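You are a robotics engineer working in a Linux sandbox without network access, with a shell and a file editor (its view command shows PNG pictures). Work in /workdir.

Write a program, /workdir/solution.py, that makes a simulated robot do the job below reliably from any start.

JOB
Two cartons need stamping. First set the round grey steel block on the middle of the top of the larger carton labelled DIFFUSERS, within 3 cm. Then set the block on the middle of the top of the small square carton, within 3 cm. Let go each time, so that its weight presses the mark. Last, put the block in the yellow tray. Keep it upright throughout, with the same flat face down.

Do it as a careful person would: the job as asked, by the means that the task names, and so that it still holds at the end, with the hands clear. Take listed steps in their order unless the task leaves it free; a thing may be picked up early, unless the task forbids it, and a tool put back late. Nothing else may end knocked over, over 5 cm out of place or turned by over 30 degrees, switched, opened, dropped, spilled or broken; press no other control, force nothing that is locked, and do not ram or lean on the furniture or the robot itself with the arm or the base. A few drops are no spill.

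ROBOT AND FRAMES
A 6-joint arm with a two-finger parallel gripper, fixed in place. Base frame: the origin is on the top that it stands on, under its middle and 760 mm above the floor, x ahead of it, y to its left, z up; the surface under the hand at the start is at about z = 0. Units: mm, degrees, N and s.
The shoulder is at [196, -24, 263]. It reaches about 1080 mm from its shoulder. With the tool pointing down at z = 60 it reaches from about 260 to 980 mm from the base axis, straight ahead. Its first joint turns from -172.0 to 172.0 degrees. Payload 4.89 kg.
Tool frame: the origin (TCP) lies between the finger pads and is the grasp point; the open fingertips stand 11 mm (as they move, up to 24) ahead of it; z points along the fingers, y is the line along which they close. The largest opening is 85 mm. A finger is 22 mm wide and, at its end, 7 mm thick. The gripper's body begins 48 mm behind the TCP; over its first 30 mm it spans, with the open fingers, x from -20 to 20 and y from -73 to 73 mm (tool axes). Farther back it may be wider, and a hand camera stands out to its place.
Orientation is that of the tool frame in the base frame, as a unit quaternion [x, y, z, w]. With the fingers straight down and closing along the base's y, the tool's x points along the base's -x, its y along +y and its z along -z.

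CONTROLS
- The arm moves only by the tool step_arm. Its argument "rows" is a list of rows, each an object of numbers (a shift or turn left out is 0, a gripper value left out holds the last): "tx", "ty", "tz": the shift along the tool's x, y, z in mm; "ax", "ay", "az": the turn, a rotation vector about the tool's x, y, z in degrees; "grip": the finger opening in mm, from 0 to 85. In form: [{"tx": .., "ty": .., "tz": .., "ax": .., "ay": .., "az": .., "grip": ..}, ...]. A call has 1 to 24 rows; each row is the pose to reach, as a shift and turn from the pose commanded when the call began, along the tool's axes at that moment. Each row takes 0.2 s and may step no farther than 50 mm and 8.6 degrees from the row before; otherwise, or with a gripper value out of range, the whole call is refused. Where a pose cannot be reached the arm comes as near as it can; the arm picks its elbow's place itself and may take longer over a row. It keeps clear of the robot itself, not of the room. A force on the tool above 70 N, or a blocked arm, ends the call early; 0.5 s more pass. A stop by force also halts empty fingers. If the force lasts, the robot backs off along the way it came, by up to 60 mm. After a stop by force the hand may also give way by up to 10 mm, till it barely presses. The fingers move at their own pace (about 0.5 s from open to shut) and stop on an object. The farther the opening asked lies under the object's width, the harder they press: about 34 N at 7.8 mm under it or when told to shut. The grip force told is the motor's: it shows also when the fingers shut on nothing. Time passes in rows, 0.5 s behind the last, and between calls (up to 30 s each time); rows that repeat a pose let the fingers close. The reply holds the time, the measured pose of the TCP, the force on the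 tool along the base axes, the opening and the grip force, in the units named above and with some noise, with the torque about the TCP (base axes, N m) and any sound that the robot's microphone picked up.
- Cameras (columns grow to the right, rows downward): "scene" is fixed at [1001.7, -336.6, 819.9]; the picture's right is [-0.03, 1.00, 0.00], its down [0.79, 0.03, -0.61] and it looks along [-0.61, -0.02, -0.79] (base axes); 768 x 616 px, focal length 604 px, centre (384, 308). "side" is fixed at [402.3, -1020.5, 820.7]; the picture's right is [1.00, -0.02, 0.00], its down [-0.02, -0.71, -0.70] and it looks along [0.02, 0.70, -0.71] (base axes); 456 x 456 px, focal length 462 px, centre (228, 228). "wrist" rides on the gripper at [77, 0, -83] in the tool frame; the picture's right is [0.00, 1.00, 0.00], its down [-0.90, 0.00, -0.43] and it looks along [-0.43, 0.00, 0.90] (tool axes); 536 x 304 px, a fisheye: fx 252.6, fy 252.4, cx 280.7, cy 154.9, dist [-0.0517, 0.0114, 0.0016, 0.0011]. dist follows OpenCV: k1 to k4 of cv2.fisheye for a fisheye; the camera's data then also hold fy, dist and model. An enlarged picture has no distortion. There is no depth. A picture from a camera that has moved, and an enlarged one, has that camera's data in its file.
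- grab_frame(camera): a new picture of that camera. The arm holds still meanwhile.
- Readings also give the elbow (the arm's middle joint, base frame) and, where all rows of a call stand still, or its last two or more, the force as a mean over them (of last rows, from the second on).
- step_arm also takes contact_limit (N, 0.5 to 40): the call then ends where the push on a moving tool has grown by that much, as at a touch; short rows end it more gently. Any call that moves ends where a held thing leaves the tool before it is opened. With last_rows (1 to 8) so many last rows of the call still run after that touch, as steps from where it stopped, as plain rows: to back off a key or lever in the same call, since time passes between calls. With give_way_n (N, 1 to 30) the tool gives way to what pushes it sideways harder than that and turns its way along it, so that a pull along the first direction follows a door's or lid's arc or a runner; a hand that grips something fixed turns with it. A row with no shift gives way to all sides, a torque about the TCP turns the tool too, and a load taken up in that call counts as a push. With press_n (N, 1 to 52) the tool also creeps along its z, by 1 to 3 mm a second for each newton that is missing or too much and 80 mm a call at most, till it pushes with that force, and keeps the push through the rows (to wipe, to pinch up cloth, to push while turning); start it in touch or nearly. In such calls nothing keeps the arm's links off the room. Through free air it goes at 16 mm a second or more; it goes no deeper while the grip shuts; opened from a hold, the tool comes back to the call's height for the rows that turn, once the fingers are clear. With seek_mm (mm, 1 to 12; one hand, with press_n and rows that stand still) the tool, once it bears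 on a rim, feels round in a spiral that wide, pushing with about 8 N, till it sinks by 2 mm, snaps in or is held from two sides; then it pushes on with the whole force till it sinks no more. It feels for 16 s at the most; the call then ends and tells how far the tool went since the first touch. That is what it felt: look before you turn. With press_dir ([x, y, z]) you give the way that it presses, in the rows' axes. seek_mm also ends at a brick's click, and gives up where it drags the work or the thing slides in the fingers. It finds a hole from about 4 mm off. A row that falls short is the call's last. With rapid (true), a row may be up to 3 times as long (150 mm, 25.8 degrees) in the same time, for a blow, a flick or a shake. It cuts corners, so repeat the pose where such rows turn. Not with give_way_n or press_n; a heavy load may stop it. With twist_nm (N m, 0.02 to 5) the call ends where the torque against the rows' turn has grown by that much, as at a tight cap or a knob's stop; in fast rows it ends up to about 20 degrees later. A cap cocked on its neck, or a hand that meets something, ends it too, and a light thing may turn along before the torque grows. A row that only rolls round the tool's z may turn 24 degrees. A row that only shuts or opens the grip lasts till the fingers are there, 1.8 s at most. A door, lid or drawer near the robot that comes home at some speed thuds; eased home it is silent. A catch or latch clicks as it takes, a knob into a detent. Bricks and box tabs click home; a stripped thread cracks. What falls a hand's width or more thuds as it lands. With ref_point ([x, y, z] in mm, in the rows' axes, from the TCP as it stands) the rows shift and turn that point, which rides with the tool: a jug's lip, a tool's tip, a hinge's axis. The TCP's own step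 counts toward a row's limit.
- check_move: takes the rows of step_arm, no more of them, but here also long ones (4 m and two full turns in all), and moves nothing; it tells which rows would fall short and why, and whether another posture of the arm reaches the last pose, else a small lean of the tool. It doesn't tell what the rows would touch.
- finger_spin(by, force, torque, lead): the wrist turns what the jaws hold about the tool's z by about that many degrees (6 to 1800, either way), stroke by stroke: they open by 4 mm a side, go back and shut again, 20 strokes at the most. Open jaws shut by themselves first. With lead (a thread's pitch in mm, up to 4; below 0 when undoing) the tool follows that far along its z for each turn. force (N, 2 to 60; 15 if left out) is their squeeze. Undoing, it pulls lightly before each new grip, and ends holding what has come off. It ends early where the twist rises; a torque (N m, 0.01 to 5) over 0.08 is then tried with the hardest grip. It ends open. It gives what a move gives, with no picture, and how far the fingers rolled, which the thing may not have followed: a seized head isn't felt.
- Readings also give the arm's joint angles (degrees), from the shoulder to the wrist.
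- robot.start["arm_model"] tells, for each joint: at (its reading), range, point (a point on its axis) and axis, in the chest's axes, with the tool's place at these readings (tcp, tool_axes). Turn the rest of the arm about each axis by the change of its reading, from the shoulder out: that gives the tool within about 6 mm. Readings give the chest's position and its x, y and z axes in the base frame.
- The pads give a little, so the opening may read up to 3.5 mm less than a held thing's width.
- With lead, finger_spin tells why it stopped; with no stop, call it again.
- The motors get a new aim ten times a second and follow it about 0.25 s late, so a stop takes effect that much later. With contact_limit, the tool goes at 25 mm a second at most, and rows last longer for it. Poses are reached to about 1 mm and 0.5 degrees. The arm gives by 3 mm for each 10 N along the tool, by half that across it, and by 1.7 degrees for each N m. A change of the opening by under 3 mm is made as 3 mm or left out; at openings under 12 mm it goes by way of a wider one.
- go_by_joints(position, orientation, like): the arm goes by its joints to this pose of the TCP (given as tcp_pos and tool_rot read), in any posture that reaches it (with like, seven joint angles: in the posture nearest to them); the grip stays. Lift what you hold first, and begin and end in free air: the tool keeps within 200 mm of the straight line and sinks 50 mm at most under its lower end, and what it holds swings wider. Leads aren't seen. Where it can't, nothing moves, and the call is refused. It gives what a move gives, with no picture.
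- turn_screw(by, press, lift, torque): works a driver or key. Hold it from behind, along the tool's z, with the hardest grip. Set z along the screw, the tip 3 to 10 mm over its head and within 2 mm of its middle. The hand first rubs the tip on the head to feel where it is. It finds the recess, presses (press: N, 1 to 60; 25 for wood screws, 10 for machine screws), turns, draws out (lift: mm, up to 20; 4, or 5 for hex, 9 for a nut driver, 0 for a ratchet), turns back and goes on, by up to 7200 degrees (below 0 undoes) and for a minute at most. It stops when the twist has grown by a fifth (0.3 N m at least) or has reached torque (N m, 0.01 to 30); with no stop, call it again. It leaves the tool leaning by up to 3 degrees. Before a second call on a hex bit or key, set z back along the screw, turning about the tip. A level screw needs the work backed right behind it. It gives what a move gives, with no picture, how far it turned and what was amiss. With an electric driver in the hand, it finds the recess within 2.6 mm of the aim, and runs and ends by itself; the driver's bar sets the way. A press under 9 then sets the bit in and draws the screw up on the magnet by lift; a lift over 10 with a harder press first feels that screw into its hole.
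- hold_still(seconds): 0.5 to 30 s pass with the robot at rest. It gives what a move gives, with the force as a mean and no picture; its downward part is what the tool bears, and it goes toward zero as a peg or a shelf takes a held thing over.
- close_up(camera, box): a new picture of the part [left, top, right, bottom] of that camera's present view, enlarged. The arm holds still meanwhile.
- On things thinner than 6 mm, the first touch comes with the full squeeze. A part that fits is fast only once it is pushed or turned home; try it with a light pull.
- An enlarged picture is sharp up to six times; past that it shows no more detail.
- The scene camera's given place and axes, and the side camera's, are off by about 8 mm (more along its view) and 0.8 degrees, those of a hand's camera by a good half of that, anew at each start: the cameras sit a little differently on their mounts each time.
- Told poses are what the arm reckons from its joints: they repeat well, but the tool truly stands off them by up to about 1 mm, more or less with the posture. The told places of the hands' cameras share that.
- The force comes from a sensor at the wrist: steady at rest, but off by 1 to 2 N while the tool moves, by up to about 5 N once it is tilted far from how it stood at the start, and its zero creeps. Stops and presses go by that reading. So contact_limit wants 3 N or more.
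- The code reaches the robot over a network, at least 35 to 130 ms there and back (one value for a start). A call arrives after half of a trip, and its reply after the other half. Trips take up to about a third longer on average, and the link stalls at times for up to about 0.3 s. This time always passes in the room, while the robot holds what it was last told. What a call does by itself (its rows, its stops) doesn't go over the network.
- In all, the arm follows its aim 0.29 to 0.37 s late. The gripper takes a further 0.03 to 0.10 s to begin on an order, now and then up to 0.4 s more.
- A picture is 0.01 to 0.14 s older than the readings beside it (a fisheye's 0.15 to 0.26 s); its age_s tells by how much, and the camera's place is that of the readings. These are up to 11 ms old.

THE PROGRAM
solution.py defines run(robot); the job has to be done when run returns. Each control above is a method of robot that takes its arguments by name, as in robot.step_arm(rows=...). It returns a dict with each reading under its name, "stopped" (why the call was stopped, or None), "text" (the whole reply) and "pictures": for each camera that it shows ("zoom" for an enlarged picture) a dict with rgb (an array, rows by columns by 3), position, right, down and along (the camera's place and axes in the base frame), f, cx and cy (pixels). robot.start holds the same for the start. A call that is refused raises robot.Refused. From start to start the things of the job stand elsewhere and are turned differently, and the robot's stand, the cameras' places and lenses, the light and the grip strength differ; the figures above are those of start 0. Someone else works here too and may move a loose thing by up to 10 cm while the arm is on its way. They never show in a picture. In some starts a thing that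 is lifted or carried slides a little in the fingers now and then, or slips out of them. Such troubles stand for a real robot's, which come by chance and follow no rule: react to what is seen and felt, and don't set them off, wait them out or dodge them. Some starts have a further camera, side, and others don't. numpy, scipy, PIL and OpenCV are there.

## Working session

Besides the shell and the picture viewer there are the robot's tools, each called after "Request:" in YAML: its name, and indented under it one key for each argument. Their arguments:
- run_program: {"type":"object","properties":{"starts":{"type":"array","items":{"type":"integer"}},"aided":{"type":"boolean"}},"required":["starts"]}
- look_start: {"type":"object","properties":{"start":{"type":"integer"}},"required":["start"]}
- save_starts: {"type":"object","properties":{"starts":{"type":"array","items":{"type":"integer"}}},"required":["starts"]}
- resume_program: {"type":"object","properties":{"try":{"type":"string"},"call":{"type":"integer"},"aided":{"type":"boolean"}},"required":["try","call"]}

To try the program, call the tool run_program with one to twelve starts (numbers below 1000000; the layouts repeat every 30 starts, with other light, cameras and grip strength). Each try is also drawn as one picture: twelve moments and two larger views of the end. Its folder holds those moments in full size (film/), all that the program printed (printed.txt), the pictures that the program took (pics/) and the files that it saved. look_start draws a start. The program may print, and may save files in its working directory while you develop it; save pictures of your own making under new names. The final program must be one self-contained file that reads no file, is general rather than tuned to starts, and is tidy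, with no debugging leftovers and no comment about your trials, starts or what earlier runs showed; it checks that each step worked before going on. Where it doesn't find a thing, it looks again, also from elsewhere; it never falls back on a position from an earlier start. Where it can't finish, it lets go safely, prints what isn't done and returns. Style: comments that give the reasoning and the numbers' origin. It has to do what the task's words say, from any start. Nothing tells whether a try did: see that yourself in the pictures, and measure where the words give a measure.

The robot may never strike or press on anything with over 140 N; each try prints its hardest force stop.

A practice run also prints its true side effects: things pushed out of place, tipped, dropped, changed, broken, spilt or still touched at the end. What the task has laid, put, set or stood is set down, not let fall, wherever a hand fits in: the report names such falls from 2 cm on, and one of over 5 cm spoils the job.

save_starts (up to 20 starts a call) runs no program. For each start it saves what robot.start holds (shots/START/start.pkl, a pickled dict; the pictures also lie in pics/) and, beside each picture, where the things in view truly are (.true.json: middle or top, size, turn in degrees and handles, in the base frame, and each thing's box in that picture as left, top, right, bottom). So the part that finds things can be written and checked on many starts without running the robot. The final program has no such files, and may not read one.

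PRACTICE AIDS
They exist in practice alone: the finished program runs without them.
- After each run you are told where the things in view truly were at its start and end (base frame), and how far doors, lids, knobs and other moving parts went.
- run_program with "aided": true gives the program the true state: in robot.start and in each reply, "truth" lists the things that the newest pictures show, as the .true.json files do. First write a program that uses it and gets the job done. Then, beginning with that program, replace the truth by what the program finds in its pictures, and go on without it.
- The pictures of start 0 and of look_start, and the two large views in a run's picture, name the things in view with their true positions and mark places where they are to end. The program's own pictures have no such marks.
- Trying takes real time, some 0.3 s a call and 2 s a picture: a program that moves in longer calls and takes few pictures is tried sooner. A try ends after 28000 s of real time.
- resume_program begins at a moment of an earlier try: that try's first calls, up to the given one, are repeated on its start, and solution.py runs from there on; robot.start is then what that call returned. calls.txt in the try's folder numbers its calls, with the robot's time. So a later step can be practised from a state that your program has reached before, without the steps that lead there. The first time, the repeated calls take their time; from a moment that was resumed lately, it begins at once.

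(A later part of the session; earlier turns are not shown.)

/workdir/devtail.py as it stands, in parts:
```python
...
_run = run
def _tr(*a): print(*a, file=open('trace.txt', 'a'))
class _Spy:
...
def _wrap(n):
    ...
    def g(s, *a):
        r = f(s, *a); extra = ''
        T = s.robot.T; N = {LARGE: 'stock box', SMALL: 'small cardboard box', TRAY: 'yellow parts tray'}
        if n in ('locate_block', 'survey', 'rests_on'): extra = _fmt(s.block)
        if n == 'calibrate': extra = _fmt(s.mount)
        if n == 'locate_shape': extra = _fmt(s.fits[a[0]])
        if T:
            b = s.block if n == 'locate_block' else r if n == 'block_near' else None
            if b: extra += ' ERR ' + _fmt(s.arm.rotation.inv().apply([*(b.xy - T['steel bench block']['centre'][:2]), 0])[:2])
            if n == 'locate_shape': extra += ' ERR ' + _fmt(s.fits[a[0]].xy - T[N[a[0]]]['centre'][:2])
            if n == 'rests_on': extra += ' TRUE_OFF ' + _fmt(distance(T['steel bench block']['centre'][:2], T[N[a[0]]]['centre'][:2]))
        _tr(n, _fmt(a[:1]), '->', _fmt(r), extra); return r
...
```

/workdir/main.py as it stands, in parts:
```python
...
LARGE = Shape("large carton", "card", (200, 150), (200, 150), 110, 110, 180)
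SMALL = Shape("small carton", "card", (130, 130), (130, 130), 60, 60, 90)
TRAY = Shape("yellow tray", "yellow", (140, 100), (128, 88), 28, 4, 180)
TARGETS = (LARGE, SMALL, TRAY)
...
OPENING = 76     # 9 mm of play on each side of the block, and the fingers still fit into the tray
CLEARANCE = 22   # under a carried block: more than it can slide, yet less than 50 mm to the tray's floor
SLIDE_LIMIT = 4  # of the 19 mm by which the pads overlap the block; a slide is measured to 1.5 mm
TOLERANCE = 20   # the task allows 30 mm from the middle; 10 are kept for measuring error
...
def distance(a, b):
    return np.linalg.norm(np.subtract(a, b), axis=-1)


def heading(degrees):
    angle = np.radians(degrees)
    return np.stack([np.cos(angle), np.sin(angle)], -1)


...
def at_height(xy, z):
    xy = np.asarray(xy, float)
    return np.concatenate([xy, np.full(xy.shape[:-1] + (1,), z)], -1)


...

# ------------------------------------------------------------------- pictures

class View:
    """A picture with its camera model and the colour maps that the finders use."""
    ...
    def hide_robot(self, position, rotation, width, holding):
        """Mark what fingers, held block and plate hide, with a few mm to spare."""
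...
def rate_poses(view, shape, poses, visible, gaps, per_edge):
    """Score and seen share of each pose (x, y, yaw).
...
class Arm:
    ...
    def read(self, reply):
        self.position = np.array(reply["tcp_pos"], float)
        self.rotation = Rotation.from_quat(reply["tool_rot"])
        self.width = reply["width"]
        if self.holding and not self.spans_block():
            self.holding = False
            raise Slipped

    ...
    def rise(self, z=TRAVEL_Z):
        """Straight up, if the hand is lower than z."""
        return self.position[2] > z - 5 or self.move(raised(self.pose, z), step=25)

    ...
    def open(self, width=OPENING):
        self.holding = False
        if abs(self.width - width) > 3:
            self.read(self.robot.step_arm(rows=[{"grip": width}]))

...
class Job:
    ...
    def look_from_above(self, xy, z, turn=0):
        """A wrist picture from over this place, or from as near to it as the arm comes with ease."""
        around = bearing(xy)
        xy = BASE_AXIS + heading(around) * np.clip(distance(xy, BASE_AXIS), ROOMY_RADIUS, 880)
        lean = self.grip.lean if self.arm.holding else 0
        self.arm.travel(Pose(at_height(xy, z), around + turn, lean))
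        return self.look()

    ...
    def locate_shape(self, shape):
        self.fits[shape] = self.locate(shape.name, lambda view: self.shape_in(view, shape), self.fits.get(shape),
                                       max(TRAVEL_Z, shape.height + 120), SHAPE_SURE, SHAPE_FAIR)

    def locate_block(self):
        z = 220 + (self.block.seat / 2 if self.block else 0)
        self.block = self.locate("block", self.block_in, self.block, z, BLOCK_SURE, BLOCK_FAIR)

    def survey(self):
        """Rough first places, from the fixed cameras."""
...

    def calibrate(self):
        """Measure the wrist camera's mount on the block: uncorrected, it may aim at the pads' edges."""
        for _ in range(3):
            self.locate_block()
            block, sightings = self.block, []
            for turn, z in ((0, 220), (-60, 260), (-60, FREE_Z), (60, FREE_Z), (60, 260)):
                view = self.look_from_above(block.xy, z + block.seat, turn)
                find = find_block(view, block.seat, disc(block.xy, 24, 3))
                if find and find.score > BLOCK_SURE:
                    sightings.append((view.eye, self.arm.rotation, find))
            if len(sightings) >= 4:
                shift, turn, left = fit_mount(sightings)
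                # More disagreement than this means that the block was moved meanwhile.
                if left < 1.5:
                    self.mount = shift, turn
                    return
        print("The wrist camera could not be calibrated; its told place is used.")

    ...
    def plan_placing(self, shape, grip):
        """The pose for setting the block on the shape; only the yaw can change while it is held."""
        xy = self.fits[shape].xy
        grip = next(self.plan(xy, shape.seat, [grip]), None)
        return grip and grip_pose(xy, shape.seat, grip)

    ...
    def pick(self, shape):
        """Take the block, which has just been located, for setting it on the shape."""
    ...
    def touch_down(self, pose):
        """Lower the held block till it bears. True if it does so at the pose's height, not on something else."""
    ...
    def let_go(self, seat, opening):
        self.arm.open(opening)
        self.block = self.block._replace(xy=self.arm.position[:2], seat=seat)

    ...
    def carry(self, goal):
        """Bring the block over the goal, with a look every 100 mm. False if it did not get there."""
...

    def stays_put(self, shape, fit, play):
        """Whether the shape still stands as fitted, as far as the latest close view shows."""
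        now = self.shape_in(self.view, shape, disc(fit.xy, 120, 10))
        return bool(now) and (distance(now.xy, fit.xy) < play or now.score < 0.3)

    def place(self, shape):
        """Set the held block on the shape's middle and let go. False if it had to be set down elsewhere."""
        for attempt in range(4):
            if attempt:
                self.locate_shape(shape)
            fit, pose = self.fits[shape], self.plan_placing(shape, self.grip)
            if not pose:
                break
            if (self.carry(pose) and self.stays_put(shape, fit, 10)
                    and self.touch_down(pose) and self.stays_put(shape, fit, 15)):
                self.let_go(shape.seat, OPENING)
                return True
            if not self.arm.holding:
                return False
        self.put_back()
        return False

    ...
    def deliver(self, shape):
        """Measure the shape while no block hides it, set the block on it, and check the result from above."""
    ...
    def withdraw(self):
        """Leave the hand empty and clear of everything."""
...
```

View /workdir/view/a.jpg

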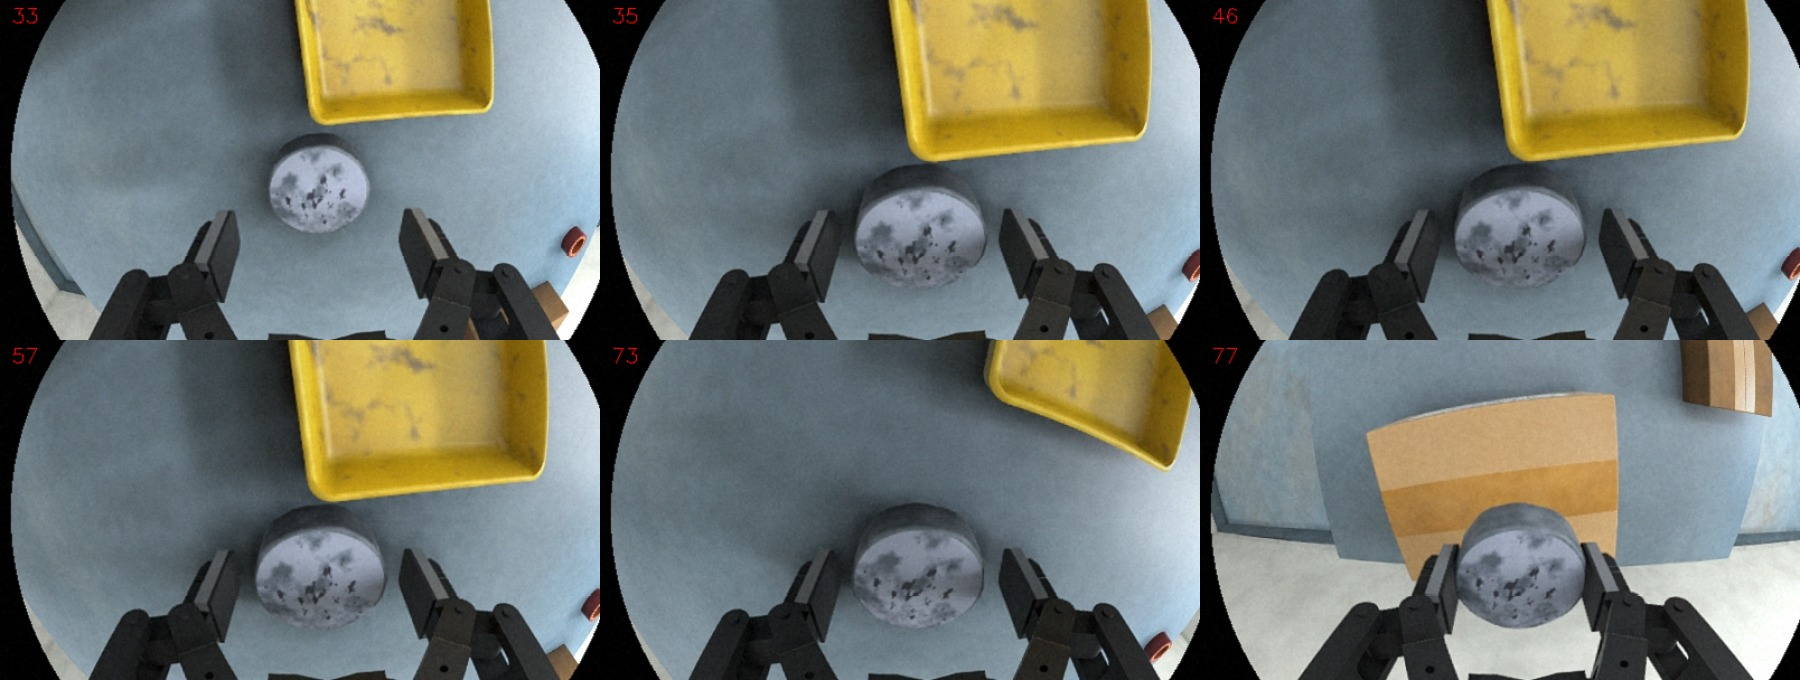

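```bash
cd /workdir && cat > t6.py <<'EOF'
from main import *
import pickle,glob
N={LARGE:'stock box',SMALL:'small cardboard box',TRAY:'yellow parts tray'}
res=[]
for f in sorted(glob.glob('runs/00[67]*/log.pkl')+glob.glob('runs/012*/log.pkl')):
    L=pickle.load(open(f,'rb')); mount=None
    for l in open(f.replace('log.pkl','trace.txt')):
        if l.startswith('calibrate') and '[' in l:
            import re; a=re.findall(r'\[.*?\]',l); mount=np.array(eval(a[0])),Rotation.from_rotvec(eval(a[1]),degrees=True)
    for tag,r in L[1:]:
        if 'wrist' not in r['pictures']: continue
        st=r['state']; p=np.array(st['tcp_pos']); R=Rotation.from_quat(st['tool_rot']); T={t['name']:t for t in r['truth']}
        if not 52<st['width']<60: continue
        for sh in TARGETS:
            t=T[N[sh]]; xy=np.array(t['centre'][:2]); h=p[2]-sh.seat-23
            if distance(xy,p[:2])>15 or h>60: continue
            v=View(r['pictures']['wrist']); v.hide_robot(p,R,st['width'],True); v.eye=v.eye+R.apply(mount[0]); v.axes=(R*mount[1]*R.inv()).apply(v.axes)
            out=[]
            for d in (0,5,25,40,70):
                s,seen=rate_poses(v,sh,at_height(xy+d*heading(np.arange(0,360,30)),t['yaw']),v.visible,(9,15),8)
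                out+=[(s/seen).min() if d<10 else (s/seen).max()]
                if d==0: se=seen[0]
            res.append((sh.name,h>15,f[5:-8],tag,se,*out))
np.set_printoptions(precision=2,suppress=True)
for sh in TARGETS:
    for hi in (True,False):
        a=np.array([r[4:] for r in res if r[0]==sh.name and r[1]==hi]); print(sh.name,hi,len(a),'min',a.min(0),'med',np.median(a,0),'max',a.max(0))
EOF
OMP_NUM_THREADS=1 python3 t6.py; grep -B3 -A3 "stays_put.*False" runs/012_start55/trace.txt | cut -c1-150
```

```text
large carton True 18 min [ 0.36  0.81  0.6   0.37  0.24 -0.01] med [0.6  1.   0.99 0.53 0.39 0.21] max [0.69 1.   1.   0.64 0.82 0.65]
large carton False 22 min [0.3  0.78 0.7  0.35 0.09 0.07] med [0.49 1.   0.98 0.53 0.44 0.3 ] max [0.62 1.   1.   0.79 0.89 0.75]
small carton True 18 min [0.55 0.99 0.95 0.3  0.17 0.05] med [0.61 1.   0.98 0.43 0.36 0.35] max [0.66 1.   1.   0.48 0.44 0.57]
small carton False 24 min [0.53 0.98 0.88 0.36 0.17  nan] med [0.56 1.   0.98 0.41 0.23  nan] max [0.61 1.   1.   0.53 0.44  nan]
yellow tray True 18 min [ 0.53  0.9   0.75  0.33  0.2  -0.28] med [0.58 1.   0.93 0.45 0.33 0.02] max [0.62 1.   0.98 0.57 0.53 0.98]
yellow tray False 18 min [0.41 0.8  0.65 0.31  nan  nan] med [0.5  0.97 0.89 0.45  nan  nan] max [0.58 1.   0.97 0.62  nan  nan]
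   89 step_arm 86.0 [397.9, -661.7, 155.4] F [0.3, 0.1, -4.5] w 56.3  ([399.0, -663.0, 143.0], 0)
     look 90 cal slide -0.5
carry (([398.2, -661.5, 133.0] -62.92 0)) -> True 
stays_put (large carton) -> False 
   91 step_arm 87.5 [398.0, -661.7, 189.4] F [0.4, -0.4, -4.8] w 56.3  ([399.0, -663.0, 177.0], 0)
   93 step_arm 88.6 [398.4, -661.5, 230.2] F [0.5, -0.2, -4.5] w 56.3  ([399.0, -663.0, 218.0], 1)
     look 94 cal large e5 s0.55 small e2 s0.80 slide -0.5/workdir/t6.py:21: RuntimeWarning: invalid value encountered in divide
  out+=[(s/seen).min() if d<10 else (s/seen).max()]
/workdir/t6.py:21: RuntimeWarning: divide by zero encountered in divide
  out+=[(s/seen).min() if d<10 else (s/seen).max()]
```

```bash
cd /workdir && python3 - <<'EOF'
s=open('main.py').read()
def rep(a,b,n=1):
    global s
    assert s.count(a)==n,(a,s.count(a))
    s=s.replace(a,b)
def between(a,b,new):
    global s
    i=s.index(a); j=s.index(b,i) if b else len(s); s=s[:i]+new+s[j:]
between('    def stays_put(','    def place(','''    def stays_put(self, shape, fit):
        """Whether the latest picture shows the shape as fitted, and not elsewhere."""
        # In its place 0.8 or more of the outline in sight matches; 25 mm beside it, about half.
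        score, seen = rate_poses(self.view, shape, at_height([fit.xy], fit.yaw), self.view.visible, (9, 15), 8)
        return score[0] > 0.55 * seen[0] and distance(self.fits[shape].xy, fit.xy) < TOLERANCE

''')
rep('''            if (self.carry(pose) and self.stays_put(shape, fit, 10)
                    and self.touch_down(pose) and self.stays_put(shape, fit, 15)):
''','''            if (self.carry(pose) and self.stays_put(shape, fit)
                    and self.touch_down(pose) and self.stays_put(shape, fit)):
''')
rep("SLIDE_LIMIT = 4 ","SLIDE_LIMIT = 5 ")
open('main.py','w').write(s)
EOF
cat > drop_tail.py <<'EOF'

PLANS = {0: [(TRAY, 0, 28), (TRAY, 55, 30)], 1: [(TRAY, 0, 42)], 2: [(TRAY, 0, 58)], 3: [(TRAY, 0, 72)], 4: [(TRAY, 62, 0)], 5: [(TRAY, 84, 0)]}
KEYS = {}
def run(robot):
    import zlib
    spy = _Spy(robot); job = Job(spy)
    key = KEYS[tuple(int(round(v, -1)) for v in spy.T['yellow parts tray']['centre'][:2])]
    try:
        job.survey(); job.arm.open(); job.calibrate()
        for shape in TARGETS: job.locate_shape(shape)
        for shape, a, b in PLANS[key]:
            while True:
                try:
                    job.locate_block(); job.pick(shape); fit = job.fits[shape]
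                    pose = job.plan_placing(shape, job.grip)
                    pose = pose._replace(xyz=pose.xyz + at_height(a * heading(fit.yaw) + b * heading(fit.yaw + 90), 0))
                    if job.carry(pose): break
                except Slipped: job.arm.rise(); job.let_go(0, OPENING)
            job.let_go(0, 85); job.arm.rise(); job.look_from_above(job.block.xy, 220)
            print('released at', shape.name, a, b, 'pic', spy.n, [(n[:9], t['centre'], t['tilt'], t['yaw']) for n, t in spy.T.items() if 'block' in n or 'tray' in n])
            job.arm.open(); job.deliver(TRAY)
            print('recovered', [(n[:9], t['centre'], t['tilt'], t['yaw']) for n, t in spy.T.items() if 'block' in n or 'tray' in n])
    except Unfinished as e: print('stopped', e)
    finally: _pk.dump(spy.log, open('log.pkl', 'wb'))
    job.withdraw()
EOF
python3 - <<'EOF'
import glob,json
K={}
for k,s in enumerate((31,36,42,45,52,34)):
    import pickle,os
    T={}
    for f in glob.glob(f'/workdir/shots/{s%30}/pics/*.true.json'):
        for t in json.load(open(f))['things']: T[t['name']]=t
    K[tuple(int(round(v,-1)) for v in T['yellow parts tray']['centre'][:2])]=k
print(K)
open('/workdir/drop_tail.py','a').write(f'KEYS = {K}\n')
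EOF
cat main.py devtail.py drop_tail.py > solution.py
```

```text
{(450, -300): 0, (300, -380): 1, (190, -480): 2, (280, 430): 3, (270, -260): 4, (170, -490): 5}
```

Request:
run_program:
  starts: [31,36,42,45,52,34]
  aided: true

```text
start 31: the program ran to its end; ended at 149 s after 142 calls; force stops 0; side effects: none; picture: runs/013_start31/film.png
truly, at the start (base frame, mm): steel bench block middle [354.0, -117.0, 11.0], turned 170.0 degrees; stock box middle [339.0, -652.0, 55.0], turned 39.0 degrees; small cardboard box middle [646.0, -392.0, 30.0], turned -159.0 degrees; yellow parts tray middle [453.0, -305.0, 14.0], turned -69.0 degrees
truly, at the end (base frame, mm): steel bench block middle [436.0, -283.0, 15.0], turned -126.0 degrees; stock box middle [339.0, -652.0, 55.0], turned 39.0 degrees; small cardboard box middle [646.0, -392.0, 30.0], turned -159.0 degrees; yellow parts tray middle [434.0, -282.0, 14.0], turned -70.0 degrees; insulating tape roll middle [598.0, -202.0, 9.0], turned 135.0 degrees
released at yellow tray 0 28 pic 56 [('steel ben', [438.0, -308.0, 15.0], 0, -158.0), ('yellow pa', [444.0, -307.0, 14.0], 0, -70.0)]
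recovered [('steel ben', [444.0, -306.0, 15.0], 0, -158.0), ('yellow pa', [444.0, -306.0, 14.0], 0, -70.0)]
released at yellow tray 55 30 pic 109 [('steel ben', [425.0, -262.0, 15.0], 0, -175.0), ('yellow pa', [434.0, -282.0, 14.0], 0, -69.0)]
recovered [('steel ben', [436.0, -283.0, 15.0], 0, -126.0), ('yellow pa', [434.0, -282.0, 14.0], 0, -70.0)]

start 36: the program ran to its end; ended at 79 s after 84 calls; force stops 0; side effects: none; picture: runs/013_start36/film.png
truly, at the start (base frame, mm): steel bench block middle [226.0, -247.0, 11.0], turned 53.0 degrees; stock box middle [496.0, -606.0, 55.0], turned -29.0 degrees; small cardboard box middle [687.0, -326.0, 30.0], turned 67.0 degrees; yellow parts tray middle [304.0, -383.0, 14.0], turned 36.0 degrees; insulating tape roll middle [484.0, -209.0, 9.0], turned 135.0 degrees
truly, at the end (base frame, mm): steel bench block middle [293.0, -352.0, 15.0], turned 56.0 degrees; stock box middle [496.0, -606.0, 55.0], turned -29.0 degrees; small cardboard box middle [687.0, -326.0, 30.0], turned 67.0 degrees; yellow parts tray middle [291.0, -352.0, 14.0], turned 42.0 degrees; insulating tape roll middle [484.0, -209.0, 9.0], turned 135.0 degrees
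released at yellow tray 0 42 pic 54 [('steel ben', [305.0, -360.0, 15.0], 0, 57.0), ('yellow pa', [292.0, -352.0, 14.0], 0, 42.0)]
recovered [('steel ben', [293.0, -352.0, 15.0], 0, 56.0), ('yellow pa', [291.0, -352.0, 14.0], 0, 42.0)]

start 42: the program ran to its end; ended at 150 s after 159 calls; force stops 0; side effects: bench block tipped; picture: runs/013_start42/film.png
truly, at the start (base frame, mm): steel bench block middle [564.0, -540.0, 11.0], turned -163.0 degrees; stock box middle [380.0, -750.0, 55.0], turned -29.0 degrees; small cardboard box middle [663.0, -450.0, 30.0], turned 47.0 degrees; yellow parts tray middle [188.0, -479.0, 14.0], turned -35.0 degrees; insulating tape roll middle [610.0, -284.0, 9.0], turned 135.0 degrees
truly, at the end (base frame, mm): steel bench block middle [205.0, -452.0, 15.0], turned 73.0 degrees; stock box middle [380.0, -750.0, 55.0], turned -29.0 degrees; small cardboard box middle [663.0, -450.0, 30.0], turned 47.0 degrees; yellow parts tray middle [206.0, -453.0, 14.0], turned -35.0 degrees
released at yellow tray 0 58 pic 60 [('steel ben', [120.0, -572.0, 11.0], 180, 101.0), ('yellow pa', [206.0, -452.0, 14.0], 0, -35.0)]
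recovered [('steel ben', [205.0, -452.0, 15.0], 180, 73.0), ('yellow pa', [206.0, -453.0, 14.0], 0, -35.0)]

start 45: the program ran to its end; ended at 96 s after 102 calls; force stops 0; side effects: none; picture: runs/013_start45/film.png
truly, at the start (base frame, mm): steel bench block middle [-8.0, 384.0, 11.0], turned -49.0 degrees; stock box middle [551.0, 510.0, 55.0], turned 142.0 degrees; small cardboard box middle [387.0, 719.0, 30.0], turned 61.0 degrees; yellow parts tray middle [278.0, 431.0, 14.0], turned 0.0 degrees; insulating tape roll middle [45.0, 648.0, 9.0], turned -135.0 degrees
truly, at the end (base frame, mm): steel bench block middle [277.0, 387.0, 15.0], turned -80.0 degrees; stock box middle [551.0, 510.0, 55.0], turned 142.0 degrees; small cardboard box middle [387.0, 719.0, 30.0], turned 61.0 degrees; yellow parts tray middle [276.0, 386.0, 14.0], turned 3.0 degrees; insulating tape roll middle [45.0, 648.0, 9.0], turned -135.0 degrees
released at yellow tray 0 72 pic 72 [('steel ben', [283.0, 473.0, 11.0], 0, -77.0), ('yellow pa', [276.0, 386.0, 14.0], 0, 3.0)]
recovered [('steel ben', [277.0, 387.0, 15.0], 0, -80.0), ('yellow pa', [276.0, 386.0, 14.0], 0, 3.0)]

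start 52: the program ran to its end; ended at 105 s after 101 calls; force stops 0; side effects: bench block tipped; picture: runs/013_start52/film.png
truly, at the start (base frame, mm): steel bench block middle [344.0, -28.0, 11.0], turned 82.0 degrees; stock box middle [117.0, -505.0, 55.0], turned 148.0 degrees; small cardboard box middle [652.0, -421.0, 30.0], turned 175.0 degrees; yellow parts tray middle [274.0, -258.0, 14.0], turned -3.0 degrees; insulating tape roll middle [462.0, -137.0, 9.0], turned 135.0 degrees
truly, at the end (base frame, mm): steel bench block middle [324.0, -255.0, 32.0], turned -163.0 degrees; stock box middle [117.0, -505.0, 55.0], turned 148.0 degrees; small cardboard box middle [652.0, -421.0, 30.0], turned 175.0 degrees; yellow parts tray middle [278.0, -258.0, 14.0], turned -3.0 degrees; insulating tape roll middle [462.0, -137.0, 9.0], turned 135.0 degrees
released at yellow tray 62 0 pic 56 [('steel ben', [324.0, -255.0, 32.0], 92, -163.0), ('yellow pa', [278.0, -258.0, 14.0], 0, -3.0)]
stopped the block was not found

start 34: the program ran to its end; ended at 95 s after 103 calls; force stops 0; side effects: bench block tipped; picture: runs/013_start34/film.png
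truly, at the start (base frame, mm): steel bench block middle [431.0, -452.0, 11.0], turned 148.0 degrees; stock box middle [376.0, -694.0, 55.0], turned 141.0 degrees; small cardboard box middle [636.0, -271.0, 30.0], turned 171.0 degrees; yellow parts tray middle [171.0, -488.0, 14.0], turned -122.0 degrees
truly, at the end (base frame, mm): steel bench block middle [169.0, -491.0, 15.0], turned -101.0 degrees; stock box middle [376.0, -694.0, 55.0], turned 141.0 degrees; small cardboard box middle [636.0, -271.0, 30.0], turned 171.0 degrees; yellow parts tray middle [169.0, -492.0, 14.0], turned -122.0 degrees
released at yellow tray 84 0 pic 68 [('steel ben', [245.0, -372.0, 11.0], 180, -157.0), ('yellow pa', [169.0, -492.0, 14.0], 0, -122.0)]
recovered [('steel ben', [169.0, -491.0, 15.0], 180, -101.0), ('yellow pa', [169.0, -492.0, 14.0], 0, -122.0)]
```

```bash
cd /workdir && wc -l main.py && sed -n 1,330p main.py
```

```text
921 main.py
"""Stamp two cartons with the steel block, then put the block in the yellow tray.

The fixed cameras tell roughly where things are; the wrist camera measures them
from above, just before the hand goes down and again after it has let go. The
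block is carried low and watched on the way, and all ways down are made by touch.
Units: mm, degrees, N; positions in the base frame.
"""
import itertools
import math
from collections import namedtuple

import cv2
import numpy as np
from scipy.optimize import least_squares
from scipy.spatial.transform import Rotation

# top and foot: length and width at the upper and lower end; seat: the height at
# which the block stands there; period: the turn after which the shape repeats.
Shape = namedtuple("Shape", "name colour top foot height seat period")
# score: share of the outline that shows as a colour edge; seen: share that is in sight.
Fit = namedtuple("Fit", "xy yaw score seen")
Block = namedtuple("Block", "xy seat score seen")
# yaw: the way the wrist camera faces; lean: tilt about the closing line, top away from the camera.
Pose = namedtuple("Pose", "xyz yaw lean")
# offset: the block's middle beside the pads' middle, the way the camera faces; opening: before and after.
Grip = namedtuple("Grip", "yaw lean offset opening")

# The things' own dimensions. The two cartons are told apart by them.
LARGE = Shape("large carton", "card", (200, 150), (200, 150), 110, 110, 180)
SMALL = Shape("small carton", "card", (130, 130), (130, 130), 60, 60, 90)
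TRAY = Shape("yellow tray", "yellow", (140, 100), (128, 88), 28, 4, 180)
TARGETS = (LARGE, SMALL, TRAY)
BLOCK_RADIUS, BLOCK_HEIGHT = 28.5, 22.0
FACE_RADIUS = 27.3  # the block's bright top face, inside its chamfer

# The robot's own build: its first joint's axis and the plate that it is bolted to.
BASE_AXIS = np.array([60.0, 0.0])
PLATE = Shape("plate", None, (280, 355), (280, 355), 105, None, 180)
PLATE_FIT = Fit(np.array([0.0, -25.0]), 0.0, 1.0, 1.0)
ROOMY_RADIUS = 340  # closer to the axis, wrist and elbow come near the robot's body
ROW_TURN = 7.2      # a row may turn 8.6 degrees; the rest is for the arm's lag

TRAVEL_Z = 190   # here even a held block clears the large carton by over 50 mm
FREE_Z = 150     # down to here, the fingertips stay 25 mm above the tallest thing
GRIP_Z = 23      # TCP over the seat: the fingertips, 20 ahead when gripping, just clear it
PAUSE_Z = 45     # last look this far above the grip: the fingers still clear the block and the tray's rim
OPENING = 76     # 9 mm of play on each side of the block, and the fingers still fit into the tray
CLEARANCE = 22   # under a carried block: more than it can slide, yet less than 50 mm to the tray's floor
SLIDE_LIMIT = 5  # of the 19 mm by which the pads overlap the block; a slide is measured to 1.5 mm
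TOLERANCE = 20   # the task allows 30 mm from the middle; 10 are kept for measuring error

# Scores from which a find is trusted, and lower ones that will do where the thing is
# expected anyway. Look-alikes (stool, label) stay below the former.
SHAPE_SURE, SHAPE_FAIR = 0.5, 0.35
BLOCK_SURE, BLOCK_FAIR = 0.8, 0.55


class Unfinished(Exception):
    """The job cannot go on."""


class Slipped(Exception):
    """The block has left the fingers."""


# ------------------------------------------------------------------- geometry

def ramp(value, zero, one):
    return np.clip((value - zero) / (one - zero), 0.0, 1.0)


def wrap(degrees):
    return (degrees + 180) % 360 - 180


def distance(a, b):
    return np.linalg.norm(np.subtract(a, b), axis=-1)


def heading(degrees):
    angle = np.radians(degrees)
    return np.stack([np.cos(angle), np.sin(angle)], -1)


def bearing(points):
    """Direction of the points as seen from the first joint."""
    return np.degrees(np.arctan2(points[..., 1] - BASE_AXIS[1], points[..., 0] - BASE_AXIS[0]))


def at_height(xy, z):
    xy = np.asarray(xy, float)
    return np.concatenate([xy, np.full(xy.shape[:-1] + (1,), z)], -1)


def disc(centre, radius, step):
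    """Grid points that fill a circle."""
    ticks = np.arange(-radius, radius + step / 2, step)
    points = np.stack(np.meshgrid(ticks, ticks), -1).reshape(-1, 2)
    return points[distance(points, 0) <= radius] + centre


def work_area(step):
    """Grid points within reach, leaving out the robot's foot and what lies behind it."""
    points = disc(BASE_AXIS, 1000, step)
    return points[(distance(points, BASE_AXIS) > 190) & (np.abs(bearing(points)) < 125)]


def lattice(xs, ys, zs):
    return np.array([[x, y, z] for x in xs for y in ys for z in zs], float)


def beyond_outline(shape, fit, xy):
    """How far the points lie outside the shape as seen from above; negative inside."""
    local = (xy - fit.xy) @ heading([fit.yaw, fit.yaw + 90]).T
    over = np.abs(local) - np.array(shape.top) / 2
    return distance(np.maximum(over, 0), 0) + np.minimum(over.max(-1), 0)


def corners_of(shape, poses):
    """The eight corners (0-3 top, 4-7 foot) for each pose (x, y, yaw)."""
    signs = np.array([[1, 1], [-1, 1], [-1, -1], [1, -1]])
    local = np.concatenate([signs * shape.top, signs * shape.foot]) / 2
    along, across = heading(poses[:, 2])[:, None], heading(poses[:, 2] + 90)[:, None]
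    corners = at_height(poses[:, None, :2] + local[:, :1] * along + local[:, 1:] * across, 0.0)
    corners[:, :4, 2] = shape.height
    return corners


def orientation(yaw, lean):
    return Rotation.from_euler("ZY", [yaw, 180 + lean], degrees=True)


# ------------------------------------------------------------------- pictures

class View:
    """A picture with its camera model and the colour maps that the finders use."""

    def __init__(self, picture):
        self.lens = picture
        self.eye = np.array(picture["position"], float)
        self.axes = np.array([picture["right"], picture["down"], picture["along"]], float)
        self.fisheye = picture.get("model") == "fisheye"
        # Logarithms make colour ratios independent of brightness; the 8 tames the grain in black.
        log = np.log(cv2.GaussianBlur(np.asarray(picture["rgb"], np.float32), (0, 0), 0.7) + 8)
        light, red, warm = log.mean(2), log[..., 0] - log[..., 1], log[..., 0] - log[..., 2]
        self.visible = np.ones(light.shape, np.float32)
        if self.fisheye:
            border = cv2.morphologyEx((light < 2.7).astype(np.uint8), cv2.MORPH_OPEN, np.ones((5, 5)))
            self.visible[cv2.dilate(border, np.ones((7, 7))) > 0] = 0
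        # Table, floor and walls are a bluish grey, so their median tells the exposure
        # and most of the colour cast.
        grey = (np.abs(warm) < 0.35) & (light > 3.8)
        if grey.any():
            light -= np.median(light[grey])
            red -= 0.7 * np.median(red[grey]) + 0.035
            warm -= 0.7 * np.median(warm[grey]) + 0.05
        self.light, self.warm = light, warm
        # Warmth: steel -0.08, table and walls under 0.15, card 0.6, tray over 0.8.
        # Hue: tray under 0.27, card 0.31 to 0.5, red things over 0.6.
        hue = red / np.maximum(warm, 0.05)
        self.colours = {
            "card": ramp(warm, 0.15, 0.4) * ramp(hue, 0.25, 0.31) * ramp(hue, 0.72, 0.6),
            "yellow": ramp(warm, 0.25, 0.65) * ramp(hue, 0.32, 0.26),
        }

    def project(self, points):
        x, y, z = np.moveaxis((points - self.eye) @ self.axes.T, -1, 0)
        lens = self.lens
        if self.fisheye:
            off_axis = np.hypot(x, y) + 1e-9
            angle = np.minimum(np.arctan2(off_axis, z), 1.5)
            scale = angle * np.polyval([*lens["dist"][::-1], 1], angle ** 2) / off_axis
        else:
            scale = 1 / np.maximum(z, 1)
        return np.stack([lens["cx"] + lens["f"] * x * scale,
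                         lens["cy"] + lens.get("fy", lens["f"]) * y * scale], -1)

    def sample(self, points, *images):
        """The images' values where the points appear; 0 outside the picture."""
        pixels = np.clip(self.project(points), -9, 9999).reshape(-1, 2).astype(np.float32)
        count = len(pixels)
        # cv2.remap takes fewer than 32768 columns, so the list is folded into rows.
        pixels = np.pad(pixels, ((0, -count % 1024), (0, 0))).reshape(-1, 1024, 2)
        return [cv2.remap(np.asarray(image, np.float32), pixels, None, cv2.INTER_LINEAR)
                .ravel()[:count].reshape(points.shape[:-1]) for image in images]

    def cover(self, corners):
        """Mask of the pixels that the convex body with these corners covers."""
        # Points between the corners follow the fisheye's bending of straight edges.
        points = np.concatenate([(corners[:, None] * t + corners[None] * (1 - t)).reshape(-1, 3)
                                 for t in (0.1, 0.25, 0.5)])
        points = points[(points - self.eye) @ self.axes[2] > 1]
        mask = np.zeros(self.light.shape, np.uint8)
        if len(points):
            hull = cv2.convexHull(np.clip(self.project(points), -3000, 3000).astype(np.int32))
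            cv2.fillConvexPoly(mask, hull, 1)
        return mask > 0

    def cover_shape(self, shape, fit):
        return self.cover(corners_of(shape, at_height([fit.xy], fit.yaw))[0])

    def hide_robot(self, position, rotation, width, holding):
        """Mark what fingers, held block and plate hide, with a few mm to spare."""
        inner, parts = width / 2, []
        for side in (-1, 1):
            parts.append(lattice((-15, 15), (side * (inner - 4), side * (inner + 16)), (-30, 24 - width / 10)))
            parts.append(lattice((-20, 20), (side * (inner - 6), side * (inner + 36)), (-60, -14)))
        if holding:
            ring = heading(np.arange(0, 360, 30)) * (BLOCK_RADIUS + 6)
            parts.append(np.concatenate([at_height(ring, -5), at_height(ring, 30)]))
        for part in parts:
            self.visible[self.cover(position + rotation.apply(part))] = 0
        self.visible[self.cover(corners_of(PLATE, at_height([PLATE_FIT.xy], 0))[0, :4])] = 0


# ----------------------------------------------------- finding cartons and tray

# A box's edges as two corners and the two faces that meet there (0-3 sides, 4 top, 5 underside),
# and its faces as three corners in the order that gives an outward normal.
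EDGES = np.array([(i, (i + 1) % 4, i, 4) for i in range(4)]
                 + [(4 + i, 4 + (i + 1) % 4, i, 5) for i in range(4)]
                 + [(i, 4 + i, (i - 1) % 4, i) for i in range(4)])
FACES = np.array([(i, 4 + i, (i + 1) % 4) for i in range(4)] + [(0, 1, 3), (4, 7, 5)])


def rate_poses(view, shape, poses, visible, gaps, per_edge):
    """Score and seen share of each pose (x, y, yaw).

    At the right pose the shape's colour lies just inside its silhouette and not
    just outside it (gaps: how many mm to either side), and it fills the top.
    """
    corners = corners_of(shape, poses)
    a, b, c = (corners[:, FACES[:, i]] for i in range(3))
    facing = (np.cross(b - a, c - a) * (view.eye - a)).sum(-1) > 0
    on_silhouette = facing[:, EDGES[:, 2]] != facing[:, EDGES[:, 3]]
    start, end = corners[:, EDGES[:, 0]], corners[:, EDGES[:, 1]]
    outward = np.cross(end - start, start - view.eye)
    outward /= distance(outward, 0)[..., None] + 1e-9
    outward *= np.sign((outward * (start - corners.mean(1, keepdims=True))).sum(-1, keepdims=True))
    # An edge counts by its length as the camera sees it.
    weight = on_silhouette * distance(*((p - view.eye) / distance(p, view.eye)[..., None] for p in (start, end)))
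    weight = (weight / (weight.sum(1, keepdims=True) + 1e-9))[..., None] / per_edge / len(gaps)
    points = start[:, :, None] + ((np.arange(per_edge) + 0.5) / per_edge)[:, None] * (end - start)[:, :, None]
    colour, score, seen = view.colours[shape.colour], 0, 0
    for gap in gaps:
        inside, inside_seen = view.sample(points - gap * outward[:, :, None], colour, visible)
        outside, outside_seen = view.sample(points + gap * outward[:, :, None], colour, visible)
        share = weight * inside_seen * outside_seen
        score = score + (share * (inside - outside)).sum((1, 2))
        seen = seen + share.sum((1, 2))
    # The top is probed towards its corners, since the block may stand in its middle.
    middle = corners[:, :4].mean(1, keepdims=True)
    top = np.concatenate([middle + part * (corners[:, :4] - middle) for part in (0.55, 0.75)], 1)
    filled, top_seen = view.sample(top, colour, visible)
    return score - 0.5 * (top_seen * (1 - filled)).mean(1), seen


def find_shape(view, shape, spots, taken=None):
    """The best fit of the shape with its middle near one of the spots; taken masks pixels to leave out."""
    visible = view.visible if taken is None else view.visible * ~taken
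    probes = at_height(spots[:, None] + heading(np.arange(0, 360, 45)) * (min(shape.top) / 2 - 12), shape.height)
    filled, seen = view.sample(probes, view.colours[shape.colour], visible)
    spots = spots[((filled * seen).sum(1) > 2) & (((1 - filled) * seen).sum(1) < 4.5)]
    if not len(spots):
        return None
    poses = np.concatenate([at_height(spots, yaw) for yaw in range(0, shape.period, 10)])
    rough = np.concatenate([rate_poses(view, shape, part, visible, (10,), 3)[0]
                            for part in np.array_split(poses, len(poses) // 4000 + 1)])
    # Climb from the three best separate places, in ever finer steps.
    moves, fits = lattice(*[(0, -1, 1)] * 3) * (1, 1, 0.6), []
    for _ in range(3):
        pose = poses[rough.argmax()]
        rough[distance(poses[:, :2], pose[:2]) < 25] = -9
        for step in (6, 3, 1.5, 0.7):
            for _ in range(8):
                score, seen = rate_poses(view, shape, pose + moves * step, visible, (1.5, 4, 9), 8)
                best = score.argmax()
                pose = pose + moves[best] * step
                if best == 0:
                    break
        fits.append(Fit(pose[:2], pose[2], score[best], seen[best]))
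    return best_of(fits)


def best_of(finds):
    return max((find for find in finds if find), key=lambda find: find.score, default=None)


# ------------------------------------------------------------ finding the block

def rim_contrast(view, spots, seat, radius, gap, spokes):
    """How clearly the top face's rim shows on each spoke (1 is clear), and whether it is in sight."""
    inner, outer = (view.sample(at_height(spots[:, None] + spokes * (radius + side), seat + BLOCK_HEIGHT),
                                view.light, view.warm, view.visible) for side in (-gap, gap))
    # The face is lighter than the block's side and shadow, and greyer than card or tray.
    return np.maximum((inner[0] - outer[0]) / 0.2, (outer[1] - inner[1]) / 0.35), inner[2] * outer[2]


def measure_block(view, seat, spot):
    """Fit a circle to the rim near the spot, and rate how much it looks like the block's face."""
    pixel = distance(at_height(spot, seat + BLOCK_HEIGHT), view.eye) / view.lens["f"]
    gap = max(1.5, 1.5 * pixel)
    spokes = heading(np.arange(0, 360, 7.5))
    system = at_height(spokes, 1.0)
    radius = FACE_RADIUS
    for span in (5, 3, 2):
        radii = radius + np.linspace(-span, span, 25)
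        contrast, seen = rim_contrast(view, np.tile(spot, (25, 1)), seat, radii[:, None, None], gap, spokes)
        contrast = contrast * (seen.min(0) > 0.9)
        excess = radii[contrast.argmax(0)] - FACE_RADIUS
        weight = strength = np.clip(contrast.max(0), 0, 1)
        # Reweighting drops the spokes that caught a stain instead of the rim.
        for _ in range(5):
            fit = np.linalg.solve(system.T @ (system * weight[:, None]) + 0.3 * np.eye(3),
                                  system.T @ (weight * excess))
            weight = strength / (1 + ((system @ fit - excess) / (0.5 * gap)) ** 2)
        spot, radius = spot + fit[:2], FACE_RADIUS + np.clip(fit[2], -5, 5)
    contrast, seen = rim_contrast(view, spot[None], seat, radius, gap, spokes)
    light, warm, face_seen = view.sample(at_height(disc(spot, radius - 6, 2), seat + BLOCK_HEIGHT),
                                         view.light, view.warm, view.visible)
    light, warm = light[face_seen > 0.9], warm[face_seen > 0.9]
    if len(light) < 20:
        return Block(spot, seat, 0.0, seen.mean())
    # The face is grey, no darker than the table and mottled (spread 0.05 to 0.2): not plain
    # like the table, not black on white like a label. Its size confirms the seat's height.
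    likeness = (ramp(np.abs(warm + 0.08).mean(), 0.26, 0.12) * ramp(np.median(light), -0.7, -0.35)
                * ramp(light.std(), 0.02, 0.05) * ramp(light.std(), 0.36, 0.22)
                * ramp(abs(radius - FACE_RADIUS), 5, 2.5))
    # Round it lies mostly what it stands on: unlike a patch of label, or a gap between dark robot parts.
    light, warm, ground_seen = view.sample(at_height(spot + spokes * 45, seat), view.light, view.warm, view.visible)
```

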